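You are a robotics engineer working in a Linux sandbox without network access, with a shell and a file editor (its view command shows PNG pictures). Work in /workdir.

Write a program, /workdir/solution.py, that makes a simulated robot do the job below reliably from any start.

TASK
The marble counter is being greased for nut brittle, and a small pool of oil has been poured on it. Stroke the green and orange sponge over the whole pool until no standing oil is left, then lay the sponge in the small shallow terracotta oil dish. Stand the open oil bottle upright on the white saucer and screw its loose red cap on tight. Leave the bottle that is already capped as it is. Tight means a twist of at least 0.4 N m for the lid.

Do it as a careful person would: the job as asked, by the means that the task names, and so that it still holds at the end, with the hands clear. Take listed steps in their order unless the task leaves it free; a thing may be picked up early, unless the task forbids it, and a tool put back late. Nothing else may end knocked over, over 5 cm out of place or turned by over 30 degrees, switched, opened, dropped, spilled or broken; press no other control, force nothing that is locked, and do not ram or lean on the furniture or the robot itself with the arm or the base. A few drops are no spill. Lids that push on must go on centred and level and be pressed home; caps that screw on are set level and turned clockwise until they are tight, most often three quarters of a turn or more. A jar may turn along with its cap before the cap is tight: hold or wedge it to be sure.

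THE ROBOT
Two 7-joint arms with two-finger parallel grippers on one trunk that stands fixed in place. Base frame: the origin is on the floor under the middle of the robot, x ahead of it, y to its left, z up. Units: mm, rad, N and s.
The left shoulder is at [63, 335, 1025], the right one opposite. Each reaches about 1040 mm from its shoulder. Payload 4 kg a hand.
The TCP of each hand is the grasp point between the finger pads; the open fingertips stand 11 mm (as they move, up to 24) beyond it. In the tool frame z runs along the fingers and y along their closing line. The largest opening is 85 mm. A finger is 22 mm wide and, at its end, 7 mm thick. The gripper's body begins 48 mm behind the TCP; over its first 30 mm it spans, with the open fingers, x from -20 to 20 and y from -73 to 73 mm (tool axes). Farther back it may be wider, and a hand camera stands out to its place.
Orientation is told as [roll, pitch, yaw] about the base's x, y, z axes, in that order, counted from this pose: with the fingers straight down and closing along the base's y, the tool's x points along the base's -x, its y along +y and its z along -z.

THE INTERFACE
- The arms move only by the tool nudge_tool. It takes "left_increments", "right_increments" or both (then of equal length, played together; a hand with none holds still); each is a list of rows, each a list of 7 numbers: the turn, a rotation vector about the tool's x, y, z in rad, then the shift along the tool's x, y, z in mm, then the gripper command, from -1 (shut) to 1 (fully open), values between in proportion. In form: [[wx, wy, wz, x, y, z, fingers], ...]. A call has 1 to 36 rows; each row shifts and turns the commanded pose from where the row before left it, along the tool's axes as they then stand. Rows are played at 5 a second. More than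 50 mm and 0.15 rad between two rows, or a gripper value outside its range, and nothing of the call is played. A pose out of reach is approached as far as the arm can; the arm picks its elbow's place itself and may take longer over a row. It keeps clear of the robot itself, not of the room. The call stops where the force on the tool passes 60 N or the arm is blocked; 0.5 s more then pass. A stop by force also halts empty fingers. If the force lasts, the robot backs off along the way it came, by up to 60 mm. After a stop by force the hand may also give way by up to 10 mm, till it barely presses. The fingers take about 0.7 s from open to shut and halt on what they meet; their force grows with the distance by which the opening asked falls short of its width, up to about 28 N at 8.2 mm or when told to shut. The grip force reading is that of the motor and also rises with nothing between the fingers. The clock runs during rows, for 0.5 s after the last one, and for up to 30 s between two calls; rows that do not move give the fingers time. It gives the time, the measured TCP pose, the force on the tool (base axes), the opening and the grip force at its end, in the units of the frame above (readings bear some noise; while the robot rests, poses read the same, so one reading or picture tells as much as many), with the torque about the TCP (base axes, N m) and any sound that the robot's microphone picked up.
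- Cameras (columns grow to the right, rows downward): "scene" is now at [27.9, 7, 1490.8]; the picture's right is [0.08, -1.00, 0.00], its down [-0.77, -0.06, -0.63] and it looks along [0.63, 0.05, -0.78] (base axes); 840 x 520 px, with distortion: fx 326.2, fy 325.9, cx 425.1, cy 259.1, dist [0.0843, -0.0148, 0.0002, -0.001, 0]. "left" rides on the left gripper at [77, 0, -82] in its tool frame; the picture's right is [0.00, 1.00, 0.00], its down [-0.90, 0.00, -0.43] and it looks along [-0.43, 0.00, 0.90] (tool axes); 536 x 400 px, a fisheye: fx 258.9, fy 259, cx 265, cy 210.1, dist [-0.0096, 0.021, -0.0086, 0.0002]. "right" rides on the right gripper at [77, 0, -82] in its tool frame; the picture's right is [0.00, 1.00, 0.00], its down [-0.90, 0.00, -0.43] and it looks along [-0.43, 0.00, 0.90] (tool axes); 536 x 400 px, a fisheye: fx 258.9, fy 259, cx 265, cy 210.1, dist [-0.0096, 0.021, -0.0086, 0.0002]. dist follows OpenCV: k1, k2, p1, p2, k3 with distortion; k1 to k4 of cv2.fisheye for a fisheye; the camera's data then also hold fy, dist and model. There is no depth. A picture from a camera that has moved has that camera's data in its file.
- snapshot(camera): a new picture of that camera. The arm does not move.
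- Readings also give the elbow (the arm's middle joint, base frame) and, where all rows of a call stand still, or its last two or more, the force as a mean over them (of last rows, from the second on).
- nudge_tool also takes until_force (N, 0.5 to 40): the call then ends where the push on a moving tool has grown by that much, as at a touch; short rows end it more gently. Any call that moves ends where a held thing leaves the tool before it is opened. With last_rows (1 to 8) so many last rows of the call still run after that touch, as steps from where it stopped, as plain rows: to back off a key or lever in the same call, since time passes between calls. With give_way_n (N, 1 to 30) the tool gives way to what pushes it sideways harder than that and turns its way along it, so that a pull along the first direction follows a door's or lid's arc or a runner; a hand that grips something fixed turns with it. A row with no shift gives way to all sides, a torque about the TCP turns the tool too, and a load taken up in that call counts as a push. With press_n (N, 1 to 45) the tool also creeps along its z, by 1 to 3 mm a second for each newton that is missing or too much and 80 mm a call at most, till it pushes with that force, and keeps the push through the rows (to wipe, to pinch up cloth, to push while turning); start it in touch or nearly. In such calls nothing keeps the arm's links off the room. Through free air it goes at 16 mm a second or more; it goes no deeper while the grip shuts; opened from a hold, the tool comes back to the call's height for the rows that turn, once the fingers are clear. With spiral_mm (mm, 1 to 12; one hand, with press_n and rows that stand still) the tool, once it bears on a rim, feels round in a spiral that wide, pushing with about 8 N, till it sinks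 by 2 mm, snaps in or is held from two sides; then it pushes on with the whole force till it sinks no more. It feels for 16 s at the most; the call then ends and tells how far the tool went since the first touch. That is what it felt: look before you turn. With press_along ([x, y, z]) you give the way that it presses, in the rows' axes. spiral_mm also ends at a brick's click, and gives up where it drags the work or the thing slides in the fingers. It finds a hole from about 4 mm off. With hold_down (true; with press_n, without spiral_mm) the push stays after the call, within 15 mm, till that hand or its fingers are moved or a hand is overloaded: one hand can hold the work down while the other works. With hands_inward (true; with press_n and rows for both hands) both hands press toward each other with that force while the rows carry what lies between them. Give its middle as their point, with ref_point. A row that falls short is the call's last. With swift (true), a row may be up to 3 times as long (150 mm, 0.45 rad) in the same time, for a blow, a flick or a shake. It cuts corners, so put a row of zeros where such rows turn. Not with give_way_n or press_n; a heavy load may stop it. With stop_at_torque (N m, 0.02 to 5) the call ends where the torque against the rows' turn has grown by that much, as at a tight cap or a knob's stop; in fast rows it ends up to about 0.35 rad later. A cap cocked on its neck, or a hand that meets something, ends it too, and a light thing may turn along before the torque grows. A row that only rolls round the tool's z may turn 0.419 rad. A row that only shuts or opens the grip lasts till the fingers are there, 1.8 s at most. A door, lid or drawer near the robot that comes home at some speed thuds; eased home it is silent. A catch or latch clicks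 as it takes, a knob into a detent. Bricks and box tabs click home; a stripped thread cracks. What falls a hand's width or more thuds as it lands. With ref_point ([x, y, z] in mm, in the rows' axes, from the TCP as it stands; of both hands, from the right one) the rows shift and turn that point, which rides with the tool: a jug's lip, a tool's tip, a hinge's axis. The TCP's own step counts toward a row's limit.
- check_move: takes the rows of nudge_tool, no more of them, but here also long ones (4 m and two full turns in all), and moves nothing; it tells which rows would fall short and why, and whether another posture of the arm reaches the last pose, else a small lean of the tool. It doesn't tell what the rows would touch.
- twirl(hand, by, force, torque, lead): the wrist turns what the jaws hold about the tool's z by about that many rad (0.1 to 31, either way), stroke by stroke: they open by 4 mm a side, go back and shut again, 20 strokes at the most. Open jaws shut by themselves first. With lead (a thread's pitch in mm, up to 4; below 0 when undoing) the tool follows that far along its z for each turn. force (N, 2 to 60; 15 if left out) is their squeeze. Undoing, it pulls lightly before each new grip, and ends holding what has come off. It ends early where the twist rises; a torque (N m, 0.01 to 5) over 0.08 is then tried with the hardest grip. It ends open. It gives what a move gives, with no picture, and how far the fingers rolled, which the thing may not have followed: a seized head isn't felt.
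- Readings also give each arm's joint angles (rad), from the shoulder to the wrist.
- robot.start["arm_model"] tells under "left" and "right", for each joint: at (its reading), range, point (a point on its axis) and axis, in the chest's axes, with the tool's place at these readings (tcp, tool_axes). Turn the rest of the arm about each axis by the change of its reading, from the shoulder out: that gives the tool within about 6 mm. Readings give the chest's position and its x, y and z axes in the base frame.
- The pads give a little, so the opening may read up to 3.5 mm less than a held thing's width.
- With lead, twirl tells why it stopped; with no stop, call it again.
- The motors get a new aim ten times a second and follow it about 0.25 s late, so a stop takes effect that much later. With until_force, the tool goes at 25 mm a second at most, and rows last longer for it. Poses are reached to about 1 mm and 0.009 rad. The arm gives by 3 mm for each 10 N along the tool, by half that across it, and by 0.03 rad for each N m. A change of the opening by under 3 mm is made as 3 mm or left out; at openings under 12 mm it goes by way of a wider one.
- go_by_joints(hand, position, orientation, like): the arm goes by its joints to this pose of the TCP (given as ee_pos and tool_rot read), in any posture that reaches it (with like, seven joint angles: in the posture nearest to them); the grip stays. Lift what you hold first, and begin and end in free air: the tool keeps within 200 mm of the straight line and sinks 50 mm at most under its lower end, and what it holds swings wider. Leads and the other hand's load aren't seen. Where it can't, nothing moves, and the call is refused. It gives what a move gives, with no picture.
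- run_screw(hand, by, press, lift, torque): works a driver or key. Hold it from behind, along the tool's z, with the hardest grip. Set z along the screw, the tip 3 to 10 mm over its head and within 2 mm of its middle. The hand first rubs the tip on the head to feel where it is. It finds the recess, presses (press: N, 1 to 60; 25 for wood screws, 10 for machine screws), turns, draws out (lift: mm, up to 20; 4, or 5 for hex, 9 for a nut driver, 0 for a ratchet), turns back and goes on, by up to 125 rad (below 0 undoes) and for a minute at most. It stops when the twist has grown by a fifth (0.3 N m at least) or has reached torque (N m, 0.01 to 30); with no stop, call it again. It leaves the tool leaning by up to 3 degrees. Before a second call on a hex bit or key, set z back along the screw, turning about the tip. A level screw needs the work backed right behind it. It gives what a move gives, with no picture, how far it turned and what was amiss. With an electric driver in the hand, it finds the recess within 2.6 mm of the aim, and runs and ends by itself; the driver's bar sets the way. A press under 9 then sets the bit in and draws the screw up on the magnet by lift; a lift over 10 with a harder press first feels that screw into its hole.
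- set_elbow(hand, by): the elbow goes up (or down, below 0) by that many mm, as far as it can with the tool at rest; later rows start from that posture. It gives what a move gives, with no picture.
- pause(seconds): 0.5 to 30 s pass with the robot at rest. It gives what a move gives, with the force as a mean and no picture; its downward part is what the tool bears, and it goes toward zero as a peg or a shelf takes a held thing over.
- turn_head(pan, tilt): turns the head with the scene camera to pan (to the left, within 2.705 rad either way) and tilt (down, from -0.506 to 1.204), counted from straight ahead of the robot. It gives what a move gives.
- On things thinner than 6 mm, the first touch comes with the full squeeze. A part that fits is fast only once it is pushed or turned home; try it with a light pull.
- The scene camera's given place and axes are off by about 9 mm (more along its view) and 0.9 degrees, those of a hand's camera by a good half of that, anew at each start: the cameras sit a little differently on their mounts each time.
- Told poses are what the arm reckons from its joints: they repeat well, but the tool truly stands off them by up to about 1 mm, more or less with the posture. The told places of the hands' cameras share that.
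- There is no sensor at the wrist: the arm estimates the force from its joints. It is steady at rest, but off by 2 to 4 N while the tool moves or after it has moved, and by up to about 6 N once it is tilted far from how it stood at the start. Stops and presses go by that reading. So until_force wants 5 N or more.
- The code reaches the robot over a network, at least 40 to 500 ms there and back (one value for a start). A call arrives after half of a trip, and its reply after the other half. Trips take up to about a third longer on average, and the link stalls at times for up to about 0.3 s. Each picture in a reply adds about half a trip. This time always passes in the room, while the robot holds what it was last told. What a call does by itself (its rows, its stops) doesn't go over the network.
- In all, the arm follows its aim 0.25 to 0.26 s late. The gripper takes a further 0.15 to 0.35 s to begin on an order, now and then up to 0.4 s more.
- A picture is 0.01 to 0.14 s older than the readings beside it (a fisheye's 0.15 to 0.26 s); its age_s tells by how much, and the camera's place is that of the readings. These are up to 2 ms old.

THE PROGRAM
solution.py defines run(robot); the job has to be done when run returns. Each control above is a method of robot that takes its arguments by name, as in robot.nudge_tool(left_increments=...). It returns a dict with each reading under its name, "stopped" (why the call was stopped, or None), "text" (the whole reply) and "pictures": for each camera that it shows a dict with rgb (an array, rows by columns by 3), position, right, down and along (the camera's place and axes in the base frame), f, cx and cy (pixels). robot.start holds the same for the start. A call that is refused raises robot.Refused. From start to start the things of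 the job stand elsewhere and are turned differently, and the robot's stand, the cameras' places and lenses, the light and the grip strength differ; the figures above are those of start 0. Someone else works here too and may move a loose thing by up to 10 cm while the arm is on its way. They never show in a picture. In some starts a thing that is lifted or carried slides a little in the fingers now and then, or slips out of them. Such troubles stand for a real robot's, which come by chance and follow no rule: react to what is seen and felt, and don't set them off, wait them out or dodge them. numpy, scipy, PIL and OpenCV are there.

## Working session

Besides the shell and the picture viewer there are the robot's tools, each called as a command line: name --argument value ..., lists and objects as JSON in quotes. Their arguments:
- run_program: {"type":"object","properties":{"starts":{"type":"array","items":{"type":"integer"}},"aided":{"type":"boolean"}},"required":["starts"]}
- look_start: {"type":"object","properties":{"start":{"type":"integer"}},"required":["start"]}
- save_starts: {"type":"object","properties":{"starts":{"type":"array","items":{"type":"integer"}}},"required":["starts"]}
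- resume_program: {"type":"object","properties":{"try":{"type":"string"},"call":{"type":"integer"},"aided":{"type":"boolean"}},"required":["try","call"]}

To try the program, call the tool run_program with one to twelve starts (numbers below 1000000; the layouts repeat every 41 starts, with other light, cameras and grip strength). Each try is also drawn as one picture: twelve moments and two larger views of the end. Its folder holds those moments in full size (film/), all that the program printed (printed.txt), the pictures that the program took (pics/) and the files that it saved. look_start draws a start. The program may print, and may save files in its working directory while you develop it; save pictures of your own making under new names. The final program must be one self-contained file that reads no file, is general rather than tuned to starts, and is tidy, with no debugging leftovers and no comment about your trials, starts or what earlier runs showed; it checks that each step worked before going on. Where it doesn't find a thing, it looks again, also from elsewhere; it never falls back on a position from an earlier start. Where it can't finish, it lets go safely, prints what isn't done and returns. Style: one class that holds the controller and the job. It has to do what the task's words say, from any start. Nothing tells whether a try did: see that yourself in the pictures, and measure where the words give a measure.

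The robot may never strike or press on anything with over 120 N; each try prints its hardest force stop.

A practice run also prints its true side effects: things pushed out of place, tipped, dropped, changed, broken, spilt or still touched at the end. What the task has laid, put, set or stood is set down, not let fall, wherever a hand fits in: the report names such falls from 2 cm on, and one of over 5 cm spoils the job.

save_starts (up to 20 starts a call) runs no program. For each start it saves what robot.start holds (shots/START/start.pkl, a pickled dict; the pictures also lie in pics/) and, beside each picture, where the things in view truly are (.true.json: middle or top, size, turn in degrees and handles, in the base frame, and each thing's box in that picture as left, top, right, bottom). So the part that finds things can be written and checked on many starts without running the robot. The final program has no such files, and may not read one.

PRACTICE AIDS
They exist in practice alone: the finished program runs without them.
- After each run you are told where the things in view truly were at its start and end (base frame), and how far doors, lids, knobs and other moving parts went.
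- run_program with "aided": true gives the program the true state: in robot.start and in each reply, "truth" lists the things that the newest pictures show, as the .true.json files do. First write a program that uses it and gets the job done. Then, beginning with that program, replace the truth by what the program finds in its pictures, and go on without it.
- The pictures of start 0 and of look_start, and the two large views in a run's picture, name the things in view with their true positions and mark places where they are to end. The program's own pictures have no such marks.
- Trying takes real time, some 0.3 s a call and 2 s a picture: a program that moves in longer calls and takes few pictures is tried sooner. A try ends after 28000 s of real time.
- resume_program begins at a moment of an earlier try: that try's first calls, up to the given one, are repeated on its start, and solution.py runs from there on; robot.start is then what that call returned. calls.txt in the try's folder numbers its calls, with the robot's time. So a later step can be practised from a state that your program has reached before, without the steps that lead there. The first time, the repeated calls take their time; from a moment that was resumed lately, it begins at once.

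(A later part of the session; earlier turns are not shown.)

```bash
cd /workdir/dev; ls; wc -l p*.py dbg.py; cat p1_head.py p2_arm.py
```

```text
__pycache__
calib.py
calib2.py
col.py
collect.py
dbg.py
ev.py
geo.py
lib.py
m1.py
mk.sh
mock.py
off.py
p1_head.py
p2_arm.py
p3_cam.py
p4_find.py
p5_job.py
ring.py
show.py
steep.py
t.sh
tail.sh
x1.py
   60 p1_head.py
  269 p2_arm.py
  143 p3_cam.py
  141 p4_find.py
  512 p5_job.py
  115 dbg.py
 1240 total
"""Wipe up the pool of oil, lay the sponge in the dish, stand the bottle on the saucer and cap it.

Lengths are in mm and angles in rad. A hand's pose is (x, y, z, heading, lean): the fingers lean
from straight down toward the heading, close along a level line, and the camera is on top.
"""
from itertools import combinations

import cv2
import numpy as np
from scipy.optimize import least_squares
from scipy.spatial.transform import Rotation

rad = np.radians


class OilJob:
    """The controller of the two arms and their cameras, and the job that it does with them."""

    COUNTER = 930.0
    SPONGE = np.array([90.0, 60.0, 32.0])
    DISH_RADIUS, DISH_HEIGHT = 52.0, 22.0
    SAUCER_RADIUS, SAUCER_HEIGHT, SAUCER_FLOOR = 68.0, 17.0, 5.0
    CAP_RADIUS, CAP_HEIGHT = 16.0, 16.0
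    BOTTLE_RADIUS, BOTTLE_HEIGHT = 34.0, 198.0
    RING_RADIUS, RING_HEIGHT = 14.5, 181.0
    MORTAR_RADIUS, MORTAR_HEIGHT = 62.0, 116.0
    PESTLE_REACH, PESTLE_HEIGHT = 90.0, 189.0
    PITCH = 3.3
    STROKE, TIGHT = 1.7, 0.68

    # For each thing that is carried: how high over its foot it is held, how far beyond the TCP,
    # and the opening of the fingers on the way to it and in the grip.
    GRIP_HEIGHT = {"sponge": 22.0, "bottle": 182.0, "cap": 9.0}
    GRIP_DEPTH = {"sponge": 11.0, "bottle": 0.0, "cap": 17.0}
    READY = {"sponge": 85.0, "bottle": 54.0, "cap": 58.0}
    SHUT = {"sponge": 44.0, "bottle": 0.0, "cap": 0.0}

    OPEN = 85.0
    BLOCKED = 1e5
    WRIST_TO_TCP = 310.0
    UPPER_ARM, FOREARM = 421.0, 314.0
    MAST_RADIUS = 120.0
    SIDE = {"left": 1.0, "right": -1.0}

    def __init__(self, robot):
        self.robot = robot
        self.state = dict(robot.start)
        chest = np.array(robot.start["chest position"])
        self.shoulder = {hand: chest + robot.start["arm_model"][hand]["point"][1] for hand in self.SIDE}
        self.opening = {hand: self.OPEN for hand in self.SIDE}
        self.heading = {hand: -side * np.pi for hand, side in self.SIDE.items()}
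        self.held = {hand: None for hand in self.SIDE}
        self.mount = {camera: np.zeros(6) for camera in ("left", "right", "scene")}
        self.rest = {}
        self.at = {}
        self.floor = {}
        self.middle = np.array([520.0, -20.0])
        self.taken_from = None
        self.capped = False

    # ------------------------------------------------------------------ arms

    def call(self, name, **arguments):
        """Use one of the robot's controls and keep its readings."""
        reply = getattr(self.robot, name)(**arguments)
        self.state.update(reply)
        return reply

    @staticmethod
    def check(condition, trouble):
        if not condition:
            raise RuntimeError(trouble)

    @staticmethod
    def axes(poses):
        """The tool's axes, as columns, for one pose or many."""
        heading, lean = poses[..., 3], poses[..., 4]
        c, s, cl, sl = np.cos(heading), np.sin(heading), np.cos(lean), np.sin(lean)
        columns = [(c * cl, s * cl, sl), (s, -c, 0 * c), (c * sl, s * sl, -cl)]
        return np.stack([np.stack(column, -1) for column in columns], -1)

    def tool(self, hand):
        """The measured place and axes of a hand."""
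        turn = Rotation.from_euler("xyz", self.state[hand + "_tool_rot"]).as_matrix()
        return np.array(self.state[hand + "_ee_pos"]), turn @ np.diag([-1.0, 1.0, -1.0])

    def pose(self, hand):
        place, axes = self.tool(hand)
        heading = np.arctan2(axes[0, 1], -axes[1, 1])
        heading += 2 * np.pi * np.round((self.heading[hand] - heading) / (2 * np.pi))
        return np.r_[place, heading, np.arctan2(axes[2, 0], -axes[2, 2])]

    def width(self, hand):
        return self.state[hand + "_grip_width"]

    @staticmethod
    def other(hand):
        return "left" if hand == "right" else "right"

    def backed(self, poses, distance):
        """Poses drawn back along their fingers."""
        return np.concatenate([poses[..., :3] - distance * self.axes(poses)[..., 2], poses[..., 3:]], -1)

    @staticmethod
    def raised(poses, height):
        return poses + [0, 0, height, 0, 0]

    def move(self, hand, *poses, step=35.0, turn=0.13, tolerance=12.0, **options):
        """Move in straight lines through the poses. Returns whether a stop in the options ended it."""
        place, axes = self.tool(hand)
        last = self.pose(hand)
        fingers = 2 * self.opening[hand] / self.OPEN - 1
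        rows, headings = [], []
        for pose in poses:
            change = pose - last
            count = int(max(np.linalg.norm(change[:3]) / step, np.linalg.norm(change[3:]) / turn)) + 1
            for between in np.linspace(last, pose, count + 1)[1:]:
                new_axes = self.axes(between)
                spin = Rotation.from_matrix(axes.T @ new_axes).as_rotvec()
                rows.append([*spin.tolist(), *(axes.T @ (between[:3] - place)).tolist(), fingers])
                headings.append(between[3])
                place, axes = between[:3], new_axes
            last = pose
        for first in range(0, len(rows), 36):
            part = slice(first, first + 36)
            stopped = self.call("nudge_tool", **{hand + "_increments": rows[part]}, **options)["stopped"]
            self.heading[hand] = np.mean(headings[part]) if stopped else headings[part][-1]
            if stopped:
                self.check(options, f"the {hand} hand was stopped: {stopped}")
                return True
        self.check(np.linalg.norm(self.pose(hand)[:3] - last[:3]) < tolerance, f"the {hand} hand fell short of its aim")
        return False

    def settle(self, hand, pose, tolerance=0.8):
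        """Take out what is left of a move's error."""
        for _ in range(2):
            error = pose - self.pose(hand)
            if np.linalg.norm(error[:3]) < tolerance and np.abs(error[3:]).max() < 0.01:
                return
            self.move(hand, pose, step=10)

    def grip(self, hand, opening):
        """Drive the fingers to an opening and return the width at which they stand."""
        self.opening[hand] = opening
        row = [0, 0, 0, 0, 0, 0, 2 * opening / self.OPEN - 1]
        self.call("nudge_tool", **{hand + "_increments": [row] * 3})
        return self.width(hand)

    # ------------------------------------------------------------------ reach and room

    def arm(self, hand, poses):
        """Where the wrist and the elbow are, from the shoulder, for poses reached with the elbow up."""
        wrist = poses[..., :3] - self.WRIST_TO_TCP * self.axes(poses)[..., 2] - self.shoulder[hand]
        length = np.linalg.norm(wrist, axis=-1, keepdims=True)
        line = wrist / length
        up = [0, 0, 1] - line * line[..., 2:]
        up /= np.linalg.norm(up, axis=-1, keepdims=True) + 1e-9
        cosine = np.clip((length**2 + self.FOREARM**2 - self.UPPER_ARM**2) / (2 * length * self.FOREARM), -1, 1)
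        return wrist, wrist - self.FOREARM * (line * cosine - up * np.sqrt(1 - cosine**2))

    def reach(self, hand, poses):
        """How far, roughly in mm, the poses lie inside of what the arm reaches with ease.

        It has to pass the head's mast, and a straight wrist would make the elbow swing out.
        """
        wrist, elbow = self.arm(hand, poses)
        length, level, shoulder = np.linalg.norm(wrist, axis=-1), wrist[..., :2], self.shoulder[hand][:2]
        nearest = (-(level @ shoulder) / (level**2).sum(-1)).clip(0, 1)
        to_mast = np.linalg.norm(shoulder + nearest[..., None] * level, axis=-1) - self.MAST_RADIUS
        bend = np.arccos(np.clip(((wrist - elbow) * self.axes(poses)[..., 2]).sum(-1) / self.FOREARM, -1, 1))
        twist = np.abs(poses[..., 3] - np.arctan2(level[..., 1], level[..., 0]))
        angles = np.min([rad(114) - bend, bend - rad(16), rad(155) - twist], axis=0)
        return np.min([724 - length, length - 285, to_mast, 300 * angles], axis=0)

    def hand_balls(self, opening):
        """Balls (x, y, z, radius) in the tool's axes that together enclose a hand."""
        half, tip = opening / 2, 24 - 13 * (opening / self.OPEN) ** 3
        balls = [(0, 0, -112, 40)] + [(0, 0, -z, 49) for z in (155, 190, 230, 270, 310)]
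        balls += [(77, 0, -92, 26), (45, 0, -100, 26)]
        for side in (-1, 1):
            balls += [(x, side * (half + 3), tip - z, 7) for x in (-6, 6) for z in (6, 18)]
            balls += [(0, side * (half + 9), tip - 36, 15), (0, side * (0.5 * half + 32), -42, 19)]
            balls += [(0, side * 53, -66, 22), (0, side * 20, -68, 22), (58, side * 24, -155, 27)]
        return np.array(balls, float)

    def balls_at(self, poses, opening):
        """The middles, in the base frame, and the radii of a hand's balls."""
        balls = self.hand_balls(opening)
        return poses[..., None, :3] + balls[:, :3] @ np.swapaxes(self.axes(poses), -1, -2), balls[:, 3]

    def shape(self, name):
        """Upright cylinders (ahead, radius, top, bottom) that together enclose a thing, from its foot."""
        bottle = [(0, self.BOTTLE_RADIUS, 132, 0), (0, 26, 149, 132), (0, 16, self.BOTTLE_HEIGHT + 4, 149)]
        return {
            "bottle": bottle,
            "capped bottle": bottle,
            "mortar": [(0, self.MORTAR_RADIUS + 3, self.MORTAR_HEIGHT + 3, 0)],
            "pestle": [(0, 22, self.PESTLE_HEIGHT + 19, 0), (-35, 20, self.PESTLE_HEIGHT - 22, 0)],
            "dish": [(0, self.DISH_RADIUS, self.DISH_HEIGHT, 0)],
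            "saucer": [(0, self.SAUCER_RADIUS, self.SAUCER_HEIGHT, 0)],
            "cap": [(0, self.CAP_RADIUS, self.CAP_HEIGHT, 0)],
            "sponge": [(ahead, 38, self.SPONGE[2], 0) for ahead in (-21, 21)],
            "pool": [],
        }[name]

    def posts(self, hand, ignore):
        """Upright cylinders (x, y, radius, top, bottom) round the things and the other hand."""
        posts, other = [], self.other(hand)
        for name, place in self.at.items():
            if name not in ignore and name != self.held[hand]:
                floor = self.floor.get(name, self.COUNTER)
                if name == self.held[other]:
                    grip = self.backed(self.pose(other), -self.GRIP_DEPTH[name])
                    place, floor = grip[[0, 1, 3]], grip[2] - self.GRIP_HEIGHT[name]
                way = np.array([np.cos(place[-1]), np.sin(place[-1])])
                posts += [(*(place[:2] + ahead * way), radius, floor + top, floor + bottom)
                          for ahead, radius, top, bottom in self.shape(name)]
        centres, radii = self.balls_at(self.pose(other), self.width(other))
        posts += [(x, y, r, z + r, z - r) for (x, y, z), r in zip(centres, radii) if r > 21]
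        return np.array(posts)

    def room(self, hand, poses, ignore=(), opening=None, load=None):
        """The gap between a hand at these poses, with its load, and all that stands around.

        Beyond the farthest things there is taken to be a wall, and to their left the hob.
        """
        x, y, radius, top, bottom = np.float32(self.posts(hand, (*ignore, load))).T
        wall = max(place[0] + (75 if name == "mortar" else 46) for name, place in self.at.items())
        hob, hob_top = max(place[1] for place in self.at.values()) + 70, self.COUNTER + 50

        def gap(centres, ball):
            cx, cy, cz = np.moveaxis(np.float32(centres), -1, 0)[..., None]
            aside, above = np.sqrt((cx - x) ** 2 + (cy - y) ** 2) - radius, np.maximum(cz - top, bottom - cz)
            to_posts = np.where((aside > 0) & (above > 0), np.sqrt(aside**2 + above**2), np.maximum(aside, above))
            to_room = np.minimum(wall - cx, np.maximum(hob - cy, cz - hob_top))
            return (np.minimum(to_posts, to_room).min(-1) - ball).min(-1)

        least = gap(*self.balls_at(poses, self.opening[hand] if opening is None else opening))
        if load:
            foot = self.backed(poses, -self.GRIP_DEPTH[load])[..., :3] - [0, 0, self.GRIP_HEIGHT[load]]
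            for ahead, wide, _, low in self.shape(load):
                cx = foot[..., :1] + ahead * np.cos(poses[..., 3:4])
                cy = foot[..., 1:2] + ahead * np.sin(poses[..., 3:4])
                to_posts = np.maximum(np.hypot(cx - x, cy - y) - radius - wide, foot[..., 2:] + low - top)
                to_room = np.minimum(wall - cx - wide, np.maximum(hob - cy - wide, foot[..., 2:] + low - hob_top))
                least = np.minimum(least, np.minimum(to_posts, to_room).min(-1))
        return least

    def fan(self, point, depth, headings, leans):
        """Poses, by lean and heading, that have a point at some depth beyond the TCP."""
        heading, lean = np.meshgrid(headings, leans)
        poses = np.stack(np.broadcast_arrays(*point, heading, lean), -1)
        return self.backed(poses, depth)

    def merit(self, hand, stages, **scene):
        """How well a hand can go through the stages, each an array of poses: below 0 where it can't."""
        stages = np.array(stages)
        room, reach = self.room(hand, stages, **scene).min(0) - 4, self.reach(hand, stages).min(0)
        return np.where(np.minimum(room, reach) < 0, np.minimum(room, reach) - 100,
                        100 + room.clip(None, 30) + 0.3 * reach.clip(None, 50))

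    @staticmethod
    def best(poses, merits):
        index = np.unravel_index(merits.argmax(), merits.shape)
        return poses[index], merits[index]

    def route(self, hand, start, goal, load):
        """Poses by way of which a hand gets clear of all things to a goal, and the cost of that way.

        The best of some plain detours is bettered by random changes. A load keeps its lean and stays low.
        """
        ends, random = np.array([start, goal]), np.random.default_rng(0)
        lowest = ends[:, 2].min()
        least_room = min(4, self.room(hand, ends, load=load).min() - 1.5)
        least_reach = min(0, self.reach(hand, ends).min() - 3)

        def costs(tries):
            corners = np.insert(tries, [0, 3], ends, axis=1)
            poses = np.linspace(corners[:, :-1], corners[:, 1:], 14, axis=2)
            room, reach = self.room(hand, poses, load=load), self.reach(hand, poses)
            legs = np.linalg.norm(np.diff(corners, axis=1) * [1, 1, 1, 100, 100], axis=-1)
            toll = 1 + 0.04 * (28 - room).clip(0) ** 2 + (0.02 * (poses[..., 2] - lowest) if load else 0)
            short = np.maximum(least_room - room, least_reach - reach).clip(0).max((1, 2))
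            return (legs * toll.mean(-1)).sum(-1) + self.BLOCKED * (short > 0) + 1e3 * short

        vias = np.linspace(start, goal, 5)[1:4]
        cost = costs(vias[None])[0]
        if cost < 1.02 * np.linalg.norm((goal - start) * [1, 1, 1, 100, 100]) + 20:
            return vias, cost
        along = start + np.array([0, 0.05, 0.6])[:, None] * (goal - start)
        detours = [vias] + [along + np.array([[0.3 * aside * (1 - early), 0.5 + 0.5 * early], [aside, 1], [aside, 0.5 + 0.5 * early]])
                            @ [[0, 1, 0, 0, 0], [0, 0, up, 0, 0]]
                            for up in (0, 40, 70, 100, 150, 200) for aside in range(-150, 151, 50) for early in (0, 1)]
        detours = np.array(detours)
        spread, results = np.array([90, 90, 50, 0.4, 0 if load else 0.25]), []
        for vias in detours[np.argsort(costs(detours))[:2]]:
            for scale in np.geomspace(1, 0.1, 9):
                changes = random.standard_normal((60, 3, 5)) * (random.random((60, 3, 1)) < 0.5)
                tries = np.concatenate([[vias], vias + scale * spread * changes])
                tries[..., 2] = tries[..., 2].clip(lowest, None)
                vias, gain = self.best(tries, -costs(tries))
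            results.append((vias, -gain))
        return min(results, key=lambda result: result[1])

    def travel(self, hand, goal, **options):
        """Go to a pose with the elbow up, clear of all things."""
        vias, cost = self.route(hand, self.pose(hand), goal, self.held[hand])
        self.check(cost < self.BLOCKED, f"the {hand} hand has no free way")
        sag = (self.shoulder[hand] + self.arm(hand, self.pose(hand))[1] - self.state[hand + "_elbow"])[2]
        if sag > 30:
            self.call("set_elbow", hand=hand, by=float(sag + 20))
        self.move(hand, *vias, goal, step=20 if self.held[hand] else 35, **options)

    def home(self, hand):
        side = self.SIDE[hand]
        return np.array([330, side * 400, 1240, -side * rad(50), rad(20)])

    def is_home(self, hand):
        return np.linalg.norm((self.pose(hand) - self.home(hand))[:3]) < 20

    def park(self, hand):
        """Take an empty hand out of the way and out of the head's view, and put its arm in its first posture."""
        if not self.is_home(hand):
            self.travel(hand, self.home(hand), tolerance=150)
        rest = self.rest[hand]
        astray = np.linalg.norm(np.subtract(self.state[hand + "_elbow"], rest[hand + "_elbow"])) > 110
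        if astray or self.state[hand + "_joint angles"][5] < 0 or not self.is_home(hand):
            self.call("go_by_joints", hand=hand, position=rest[hand + "_ee_pos"],
                      orientation=rest[hand + "_tool_rot"], like=rest[hand + "_joint angles"])
```

```bash
cd /workdir/dev; cat p3_cam.py p4_find.py
```

```text
    # ------------------------------------------------------------------ cameras

    def picture(self, camera):
        """A new picture, once the arms are still."""
        self.call("pause", seconds=0.5)
        raw = self.call("snapshot", camera=camera)["pictures"][camera]
        return self.prepare(camera, raw, self.state.get(camera + "_grip_width"))

    @staticmethod
    def prepare(camera, raw, opening):
        """Add to a picture its tints: log red/green, green/blue and brightness, against the marble's."""
        log = np.log(cv2.GaussianBlur(raw["rgb"].astype(np.float32), (0, 0), 0.6) + 6)
        tint = np.dstack([log[..., 0] - log[..., 1], log[..., 1] - log[..., 2], log[..., 1]])
        rows, columns = np.indices(tint.shape[:2])
        across, down = np.abs(columns - raw["cx"]), rows - raw["cy"]
        clear = np.ones(tint.shape[:2], bool)
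        if camera != "scene":
            fingers = (down > 22) & (across > 1.1 * opening - 16) | (down > 150)
            clear = ~fingers & (np.hypot(across, down) < 262)
        samples = tint[clear & (tint[..., 2] > np.median(tint[clear][:, 2]) - 0.3)][::7]
        white = np.array([0.02, 0.04, 0.0])
        for spread in (0.12, 0.06, 0.05):
            white = np.median(samples[np.abs(samples - white)[:, :2].max(1) < spread], axis=0)
        return dict(raw, camera=camera, tint=np.float32(tint - white), clear=clear)

    def eye(self, view, mount=None):
        """The place and axes of the camera that took a picture, with its mount's error taken out."""
        mount = self.mount[view["camera"]] if mount is None else mount
        axes = np.array([view["right"], view["down"], view["along"]]).T
        return view["position"] + axes @ mount[:3], axes @ Rotation.from_rotvec(mount[3:] / 200).as_matrix()

    def project(self, view, points, mount=None):
        """The pixels (column, row) at which points show."""
        place, axes = self.eye(view, mount)
        x, y, z = np.moveaxis((np.asarray(points, float) - place) @ axes, -1, 0)
        k = view["dist"]
        if view["model"] == "fisheye":
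            aside = np.hypot(x, y) + 1e-9
            angle = np.arctan2(aside, z)
            scale = angle * np.polyval([*k[::-1], 1], np.minimum(angle, 1.3) ** 2) / aside
            x, y = x * scale, y * scale
        else:
            x, y = x / np.maximum(z, 1), y / np.maximum(z, 1)
            square = np.minimum(x * x + y * y, 3)
            scale = np.polyval([k[4], k[1], k[0], 1], square) + 2 * (k[2] * y + k[3] * x)
            x, y = x * scale + k[3] * square, y * scale + k[2] * square
        return np.stack([view["f"] * x + view["cx"], view["fy"] * y + view["cy"]], -1)

    def rays(self, view, pixels, mount=None):
        """The place of a hand's camera and the directions in which it sees these pixels."""
        place, axes = self.eye(view, mount)
        flat = (np.asarray(pixels, float) - [view["cx"], view["cy"]]) / [view["f"], view["fy"]]
        angle = bent = np.linalg.norm(flat, axis=-1, keepdims=True) + 1e-9
        for _ in range(4):
            angle = bent / np.polyval([*view["dist"][::-1], 1], angle**2)
        return place, np.concatenate([flat * np.sin(angle) / bent, np.cos(angle)], -1) @ axes.T

    def sample(self, view, points):
        """The tints at which rows and columns of points show, and whether they are in clear view."""
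        pixels = self.project(view, points).astype(np.float32)
        seen = cv2.remap(view["clear"].astype(np.uint8), pixels, None, cv2.INTER_NEAREST)
        return cv2.remap(view["tint"], pixels, None, cv2.INTER_LINEAR, borderMode=cv2.BORDER_REPLICATE), seen > 0

    @staticmethod
    def grid(middle, half, step):
        """The x and y of a square patch of the counter, as an array of rows, columns and 2."""
        line = np.arange(-half, half + step / 2, step)
        return np.stack(np.meshgrid(middle[0] + line, middle[1] + line, indexing="ij"), -1)

    def layer(self, view, grid, z):
        """The picture as if all in it lay in the level plane at z, seen from straight above."""
        return self.sample(view, np.dstack([grid, np.full(grid.shape[:2], z)]))

    @staticmethod
    def colour(tint, name):
        """Where tints are of a named colour."""
        rg, gb, light = np.moveaxis(tint, -1, 0)
        tests = {
            "marble": lambda: (np.abs(rg) < 0.11) & (np.abs(gb) < 0.11) & (light > -0.8),
            "oil film": lambda: (np.abs(rg) < 0.09) & (gb > 0.11) & (gb < 0.4) & (light > -0.6),
            "deep oil": lambda: (rg > -0.05) & (rg < 0.35) & (gb > 0.6),
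            "soaked": lambda: (rg > 0.1) & (rg < 0.5) & (gb > 0.6),
            "green": lambda: (rg < -0.27) & (gb > 0.18),
            "orange": lambda: (rg > 0.2) & (rg < 0.62) & (gb > 0.3) & (gb > 0.9 * rg) & (light > -0.9),
            "terracotta": lambda: (rg > 0.33) & (rg < 0.8) & (gb > 0.12) & (gb < 0.9 * rg),
            "red": lambda: (rg > 0.48) & (gb < 0.38 * rg),
            "brown": lambda: (rg > 0.14) & (rg < 0.5) & (gb > 0.16) & (light < -0.45),
            "dark": lambda: (np.abs(rg) < 0.25) & (light < -0.85) | (light < -1.5),
            "glass": lambda: (rg > -0.25) & (rg < 0.2) & (gb > 0.12) & (light < 0.1),
        }
        return tests[name]()

    def calibrate(self, views, middle, bare):
        """Find a hand camera's error of mount: the marble's veins have to agree in all its views."""
        camera, grid, half = views[0]["camera"], self.grid(middle, 190, 1.0), 12
        for search in (22, 4):
            veins = [self.veins(view, grid, bare(grid)) for view in views]
            pairs = []
            for a, b in combinations(range(len(views)), 2):
                shared = cv2.erode((veins[a][1] & veins[b][1]).astype(np.uint8), np.ones((2 * half + 1,) * 2))
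                edge = half + search + 1
                shared[:edge] = shared[-edge:] = shared[:, :edge] = shared[:, -edge:] = 0
                corners = cv2.goodFeaturesToTrack(veins[a][0], 50, 0.001, 10, mask=shared, blockSize=15)
                found = [(grid[i, j], self.match(veins[a][0], veins[b][0], i, j, half, search))
                         for j, i in ([] if corners is None else corners[:, 0].astype(int))]
                points = np.array([[*xy, self.COUNTER, *(xy + shift), self.COUNTER]
                                   for xy, shift in found if shift is not None]).reshape(-1, 6)
                pairs.append((views[a], self.project(views[a], points[:, :3]),
                              views[b], self.project(views[b], points[:, 3:])))

            def misfit(mount):
                errors = [0.15 * mount]
                for first, first_pixels, second, second_pixels in pairs:
                    place, rays = self.rays(first, first_pixels, mount)
                    points = place + rays * (self.COUNTER - place[2]) / rays[:, 2:]
                    errors.append((self.project(second, points, mount) - second_pixels).ravel())
                return np.concatenate(errors)

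            for scale in (3.0, 0.7):
                self.mount[camera] = least_squares(misfit, self.mount[camera], loss="cauchy", f_scale=scale).x
        errors = np.abs(misfit(self.mount[camera]))
        return (errors < 1).sum() > 120 and np.median(errors) < 0.7

    def veins(self, view, grid, bare):
        """The fine pattern of the bare counter in a picture, and where it shows."""
        tint, seen = self.layer(view, grid, self.COUNTER)
        seen = seen & bare & self.colour(tint, "marble")
        light, weight = tint[..., 2], seen.astype(np.float32)
        around = cv2.GaussianBlur(light * weight, (0, 0), 6) / (cv2.GaussianBlur(weight, (0, 0), 6) + 1e-6)
        return np.clip(cv2.GaussianBlur(light, (0, 0), 1) - around, -0.08, 0.08) * weight, seen

    @staticmethod
    def match(first, second, i, j, half, search):
        """How far the patch about a cell of the first pattern is shifted in the second, or None."""
        wide = half + search
        fit = cv2.matchTemplate(second[i - wide:i + wide + 1, j - wide:j + wide + 1],
                                first[i - half:i + half + 1, j - half:j + half + 1], cv2.TM_CCOEFF_NORMED)
        k, m = np.unravel_index(fit.argmax(), fit.shape)
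        if fit[k, m] < 0.7 or min(k, m) == 0 or max(k, m) == 2 * search:
            return None
        fine = [(c - a) / (2 * (2 * b - a - c) + 1e-9) for a, b, c in (fit[k - 1:k + 2, m], fit[k, m - 1:m + 2])]
        return np.array([k, m]) - search + fine


    # ------------------------------------------------------------------ finding things

    @staticmethod
    def spread(field, grid, radius, weights):
        """For each cell, the mean of a field about it, with weights by distance and bearing."""
        step = grid[1, 0, 0] - grid[0, 0, 0]
        line = np.arange(-int(radius / step) - 2, int(radius / step) + 3) * step
        x, y = np.meshgrid(line, line, indexing="ij")
        kernel = weights(np.hypot(x, y), np.arctan2(y, x), step)
        return cv2.filter2D(np.float32(field), -1, np.float32(kernel / np.abs(kernel).sum()),
                            borderType=cv2.BORDER_CONSTANT)

    @staticmethod
    def facing(view, grid):
        """The bearing from a patch of the counter toward a camera."""
        return np.arctan2(*(view["position"][:2] - grid.mean((0, 1)))[::-1])

    def cover(self, view, grid, z, colours, radius, inner=0.0, flanks=False):
        """For each cell, the share of a level disc or ring about it that shows in one of the colours."""
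        tint, seen = self.layer(view, grid, z)
        mask = seen & np.any([self.colour(tint, name) for name in colours], axis=0)
        toward, widest = self.facing(view, grid), 0.5 if flanks else 2

        def weights(r, bearing, step):
            return ((radius - r) / step + 0.5).clip(0, 1) * (r >= inner) * (np.abs(np.cos(bearing - toward)) < widest)

        return self.spread(mask, grid, radius, weights)

    def rim(self, view, grid, z, channel, radius, contrast):
        """For each cell, the share of a level circle about it along which an edge runs in one tint."""
        tint, seen = self.layer(view, grid, z)
        step = grid[1, 0, 0] - grid[0, 0, 0]
        along_x, along_y = np.gradient(cv2.GaussianBlur(tint[..., channel], (0, 0), 1.2 / step), step)
        edges = seen * (along_x + 1j * along_y) ** 2 / (along_x**2 + along_y**2 + contrast**2)
        parts = [self.spread(field, grid, radius + 4, lambda r, a, _: wave(2 * a) * np.exp(-((r - radius) / 1.8) ** 2))
                 for field, wave in ((edges.real, np.cos), (edges.imag, np.sin))]
        return (sum(parts) * 2 / np.pi).clip(0)

    def collar(self, view, grid, z):
        """For each cell, how clearly a thin red ring shows about it, round a neck of glass.

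        Seen aslant its near side shows. From straight above it shows all round, but the oil fills it.
        """
        tint, seen = self.layer(view, grid, z)
        red = (tint[..., 0] - 0.6 * (tint[..., 1] - 0.25).clip(0)).clip(-0.05, 1) * seen
        middles = self.facing(view, grid) + np.array([-1.1, 0, 1.1, 2.4, -2.4])

        def arcs(radius):
            return np.array([self.spread(red, grid, radius + 4, lambda r, a, _: (np.cos(a - middle) > 0.8)
                                         * np.exp(-((r - radius) / 1.6) ** 2)) for middle in middles])

        inside, on, outside = (arcs(self.RING_RADIUS + out) for out in (-7, 0, 7))
        neck = (1.5 * self.cover(view, grid, z + 9, ["glass", "dark"], 9)).clip(0, 1)
        shoulder = (1.6 * self.cover(view, grid, z - 41, ["glass", "brown"], 22)).clip(0, 1)
        body = (1.6 * self.cover(view, grid, z - 55, ["glass", "brown"], 33, inner=25)).clip(0, 1)
        aslant = np.sqrt((on - np.maximum(inside, outside)).clip(0) * neck * shoulder)[:3].mean(0)
        from_above = np.sqrt((on - arcs(self.RING_RADIUS + 4)).clip(0) * body).mean(0)
        steep = np.linalg.norm(grid - view["position"][:2], axis=-1) < 0.3 * (view["position"][2] - z)
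        return np.maximum(aslant, from_above * steep)

    def likeness(self, name, view, grid):
        """For each cell, how well the picture fits the thing standing there: about 1 for a clear fit."""
        floor = self.floor.get(name, self.COUNTER)

        def cover(height, radius, *colours, gain=1.0, **shape):
            return (gain * self.cover(view, grid, floor + height, colours, radius, **shape)).clip(0, 1)

        def rim(height, radius, channel, contrast):
            return self.rim(view, grid, floor + height, channel, radius, contrast)

        def red_cap(base):
            ends = cover(base, self.CAP_RADIUS, "red") + cover(base + self.CAP_HEIGHT, self.CAP_RADIUS, "red")
            beside = cover(base + self.CAP_HEIGHT / 2, 28, "red", inner=20, flanks=True)
            return ends / 2 - 2 * (beside + cover(base + self.CAP_HEIGHT / 2, 44, "red", inner=36))

        if name == "pool":
            return (cover(0, 24, "oil film") * cover(0, 62, "marble", gain=1.2, inner=46)) ** 2
        if name == "saucer":
            outer = rim(self.SAUCER_HEIGHT, self.SAUCER_RADIUS - 0.5, 2, 0.008)
            well = rim(14, 49, 2, 0.005) + rim(self.SAUCER_FLOOR, 37, 2, 0.005)
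            white = cover(self.SAUCER_HEIGHT, self.SAUCER_RADIUS, "marble", gain=1.6, inner=36)
            return 1.25 * np.sqrt(outer * well) * white
        if name == "dish":
            filled = cover(self.DISH_HEIGHT, self.DISH_RADIUS, "terracotta", "deep oil", gain=1.5)
            return 1.3 * rim(self.DISH_HEIGHT, self.DISH_RADIUS, 0, 0.02) * filled
        if name == "cap":
            return red_cap(0)
        if name == "bottle" and self.capped:
            return red_cap(self.BOTTLE_HEIGHT - 12)
        if name == "capped bottle":
            return red_cap(self.RING_HEIGHT + 2) * cover(150, 14, "glass", gain=1.5)
        if name == "bottle":
            return 1.35 * self.collar(view, grid, floor + self.RING_HEIGHT)
        bowl = cover(self.MORTAR_HEIGHT, self.MORTAR_RADIUS, "dark", "brown") * cover(60, 45, "dark", "glass")
        alone = 1 - cover(85, 110, "dark", inner=80, flanks=True)
        return 1.6 * np.sqrt(rim(self.MORTAR_HEIGHT, self.MORTAR_RADIUS, 2, 0.03)) * bowl * alone

    def find(self, name, views, middle, within):
        """The place of a thing that is within some distance of a point, or None if it doesn't show."""
        if name == "sponge":
            return self.find_sponge(views, middle, within)
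        for step in (2.0, 1.0):
            grid = self.grid(middle, within + (130 if name == "mortar" else 75), step)
            scores = np.array([self.likeness(name, view, grid) for view in views])
            scores *= np.abs(grid - middle[:2]).max(-1) <= within
            total = (scores.clip(0) ** 2).sum(0)
            i, j = np.unravel_index(total.argmax(), total.shape)
            self.dbg = scores[:, i, j]
            if scores[:, i, j].max() < 0.55:
                return None
            weights = (total - 0.85 * total[i, j]).clip(0) * (np.linalg.norm(grid - grid[i, j], axis=-1) < 16)
            middle, within = np.tensordot(weights, grid, 2) / weights.sum(), 14
        return middle

    def find_sponge(self, views, middle, within):
        """The middle and the heading of the sponge's green face, or None if it doesn't show whole."""
        grid, fits = self.grid(middle, within + 60, 1.0), []
        for view in views:
            tint, seen = self.layer(view, grid, self.floor.get("sponge", self.COUNTER) + self.SPONGE[2] - 2)
            green = cv2.morphologyEx(np.uint8(seen & self.colour(tint, "green")), cv2.MORPH_OPEN, np.ones((5, 5)))
            for outline in cv2.findContours(green, cv2.RETR_EXTERNAL, cv2.CHAIN_APPROX_NONE)[0]:
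                corners = cv2.boxPoints(cv2.minAreaRect(outline))[:, ::-1] + grid[0, 0]
                long, short = sorted(np.diff(corners[:3], axis=0), key=np.linalg.norm, reverse=True)
                size = np.linalg.norm([long, short], axis=1)
                misfit = np.abs(size - self.SPONGE[:2]).max() + 30 * (1 - cv2.contourArea(outline) / (size.prod() + 1))
                fits.append((misfit, *corners.mean(0), np.arctan2(long[1], long[0])))
        self.dbg = np.array([min(fits)[0]] if fits else [99])
        return np.array(min(fits)[1:]) if fits and min(fits)[0] < 13 else None

    def find_pestle(self, views):
        """Where the end of the pestle stands out of the mortar, and toward which bearing."""
        bearings = np.linspace(-np.pi, np.pi, 72, endpoint=False)
        ways = np.stack([np.cos(bearings), np.sin(bearings), 0 * bearings], -1)
        foot = np.r_[self.at["mortar"], self.COUNTER + 55]
        ends = foot + ways * self.PESTLE_REACH + [0, 0, self.PESTLE_HEIGHT - 55]
        points = np.linspace(0.55 * ends + 0.45 * foot, ends, 12, axis=1)
        shares = [self.colour(self.sample(view, points)[0], "brown").mean(1) for view in views]
        score = cv2.GaussianBlur(np.tile(np.mean(shares, axis=0), 3), (1, 9), 2).ravel()[72:144]
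        self.dbg = np.array([score.max()])
        return np.r_[ends[score.argmax(), :2], bearings[score.argmax()]] if score.max() > 0.3 else None
```

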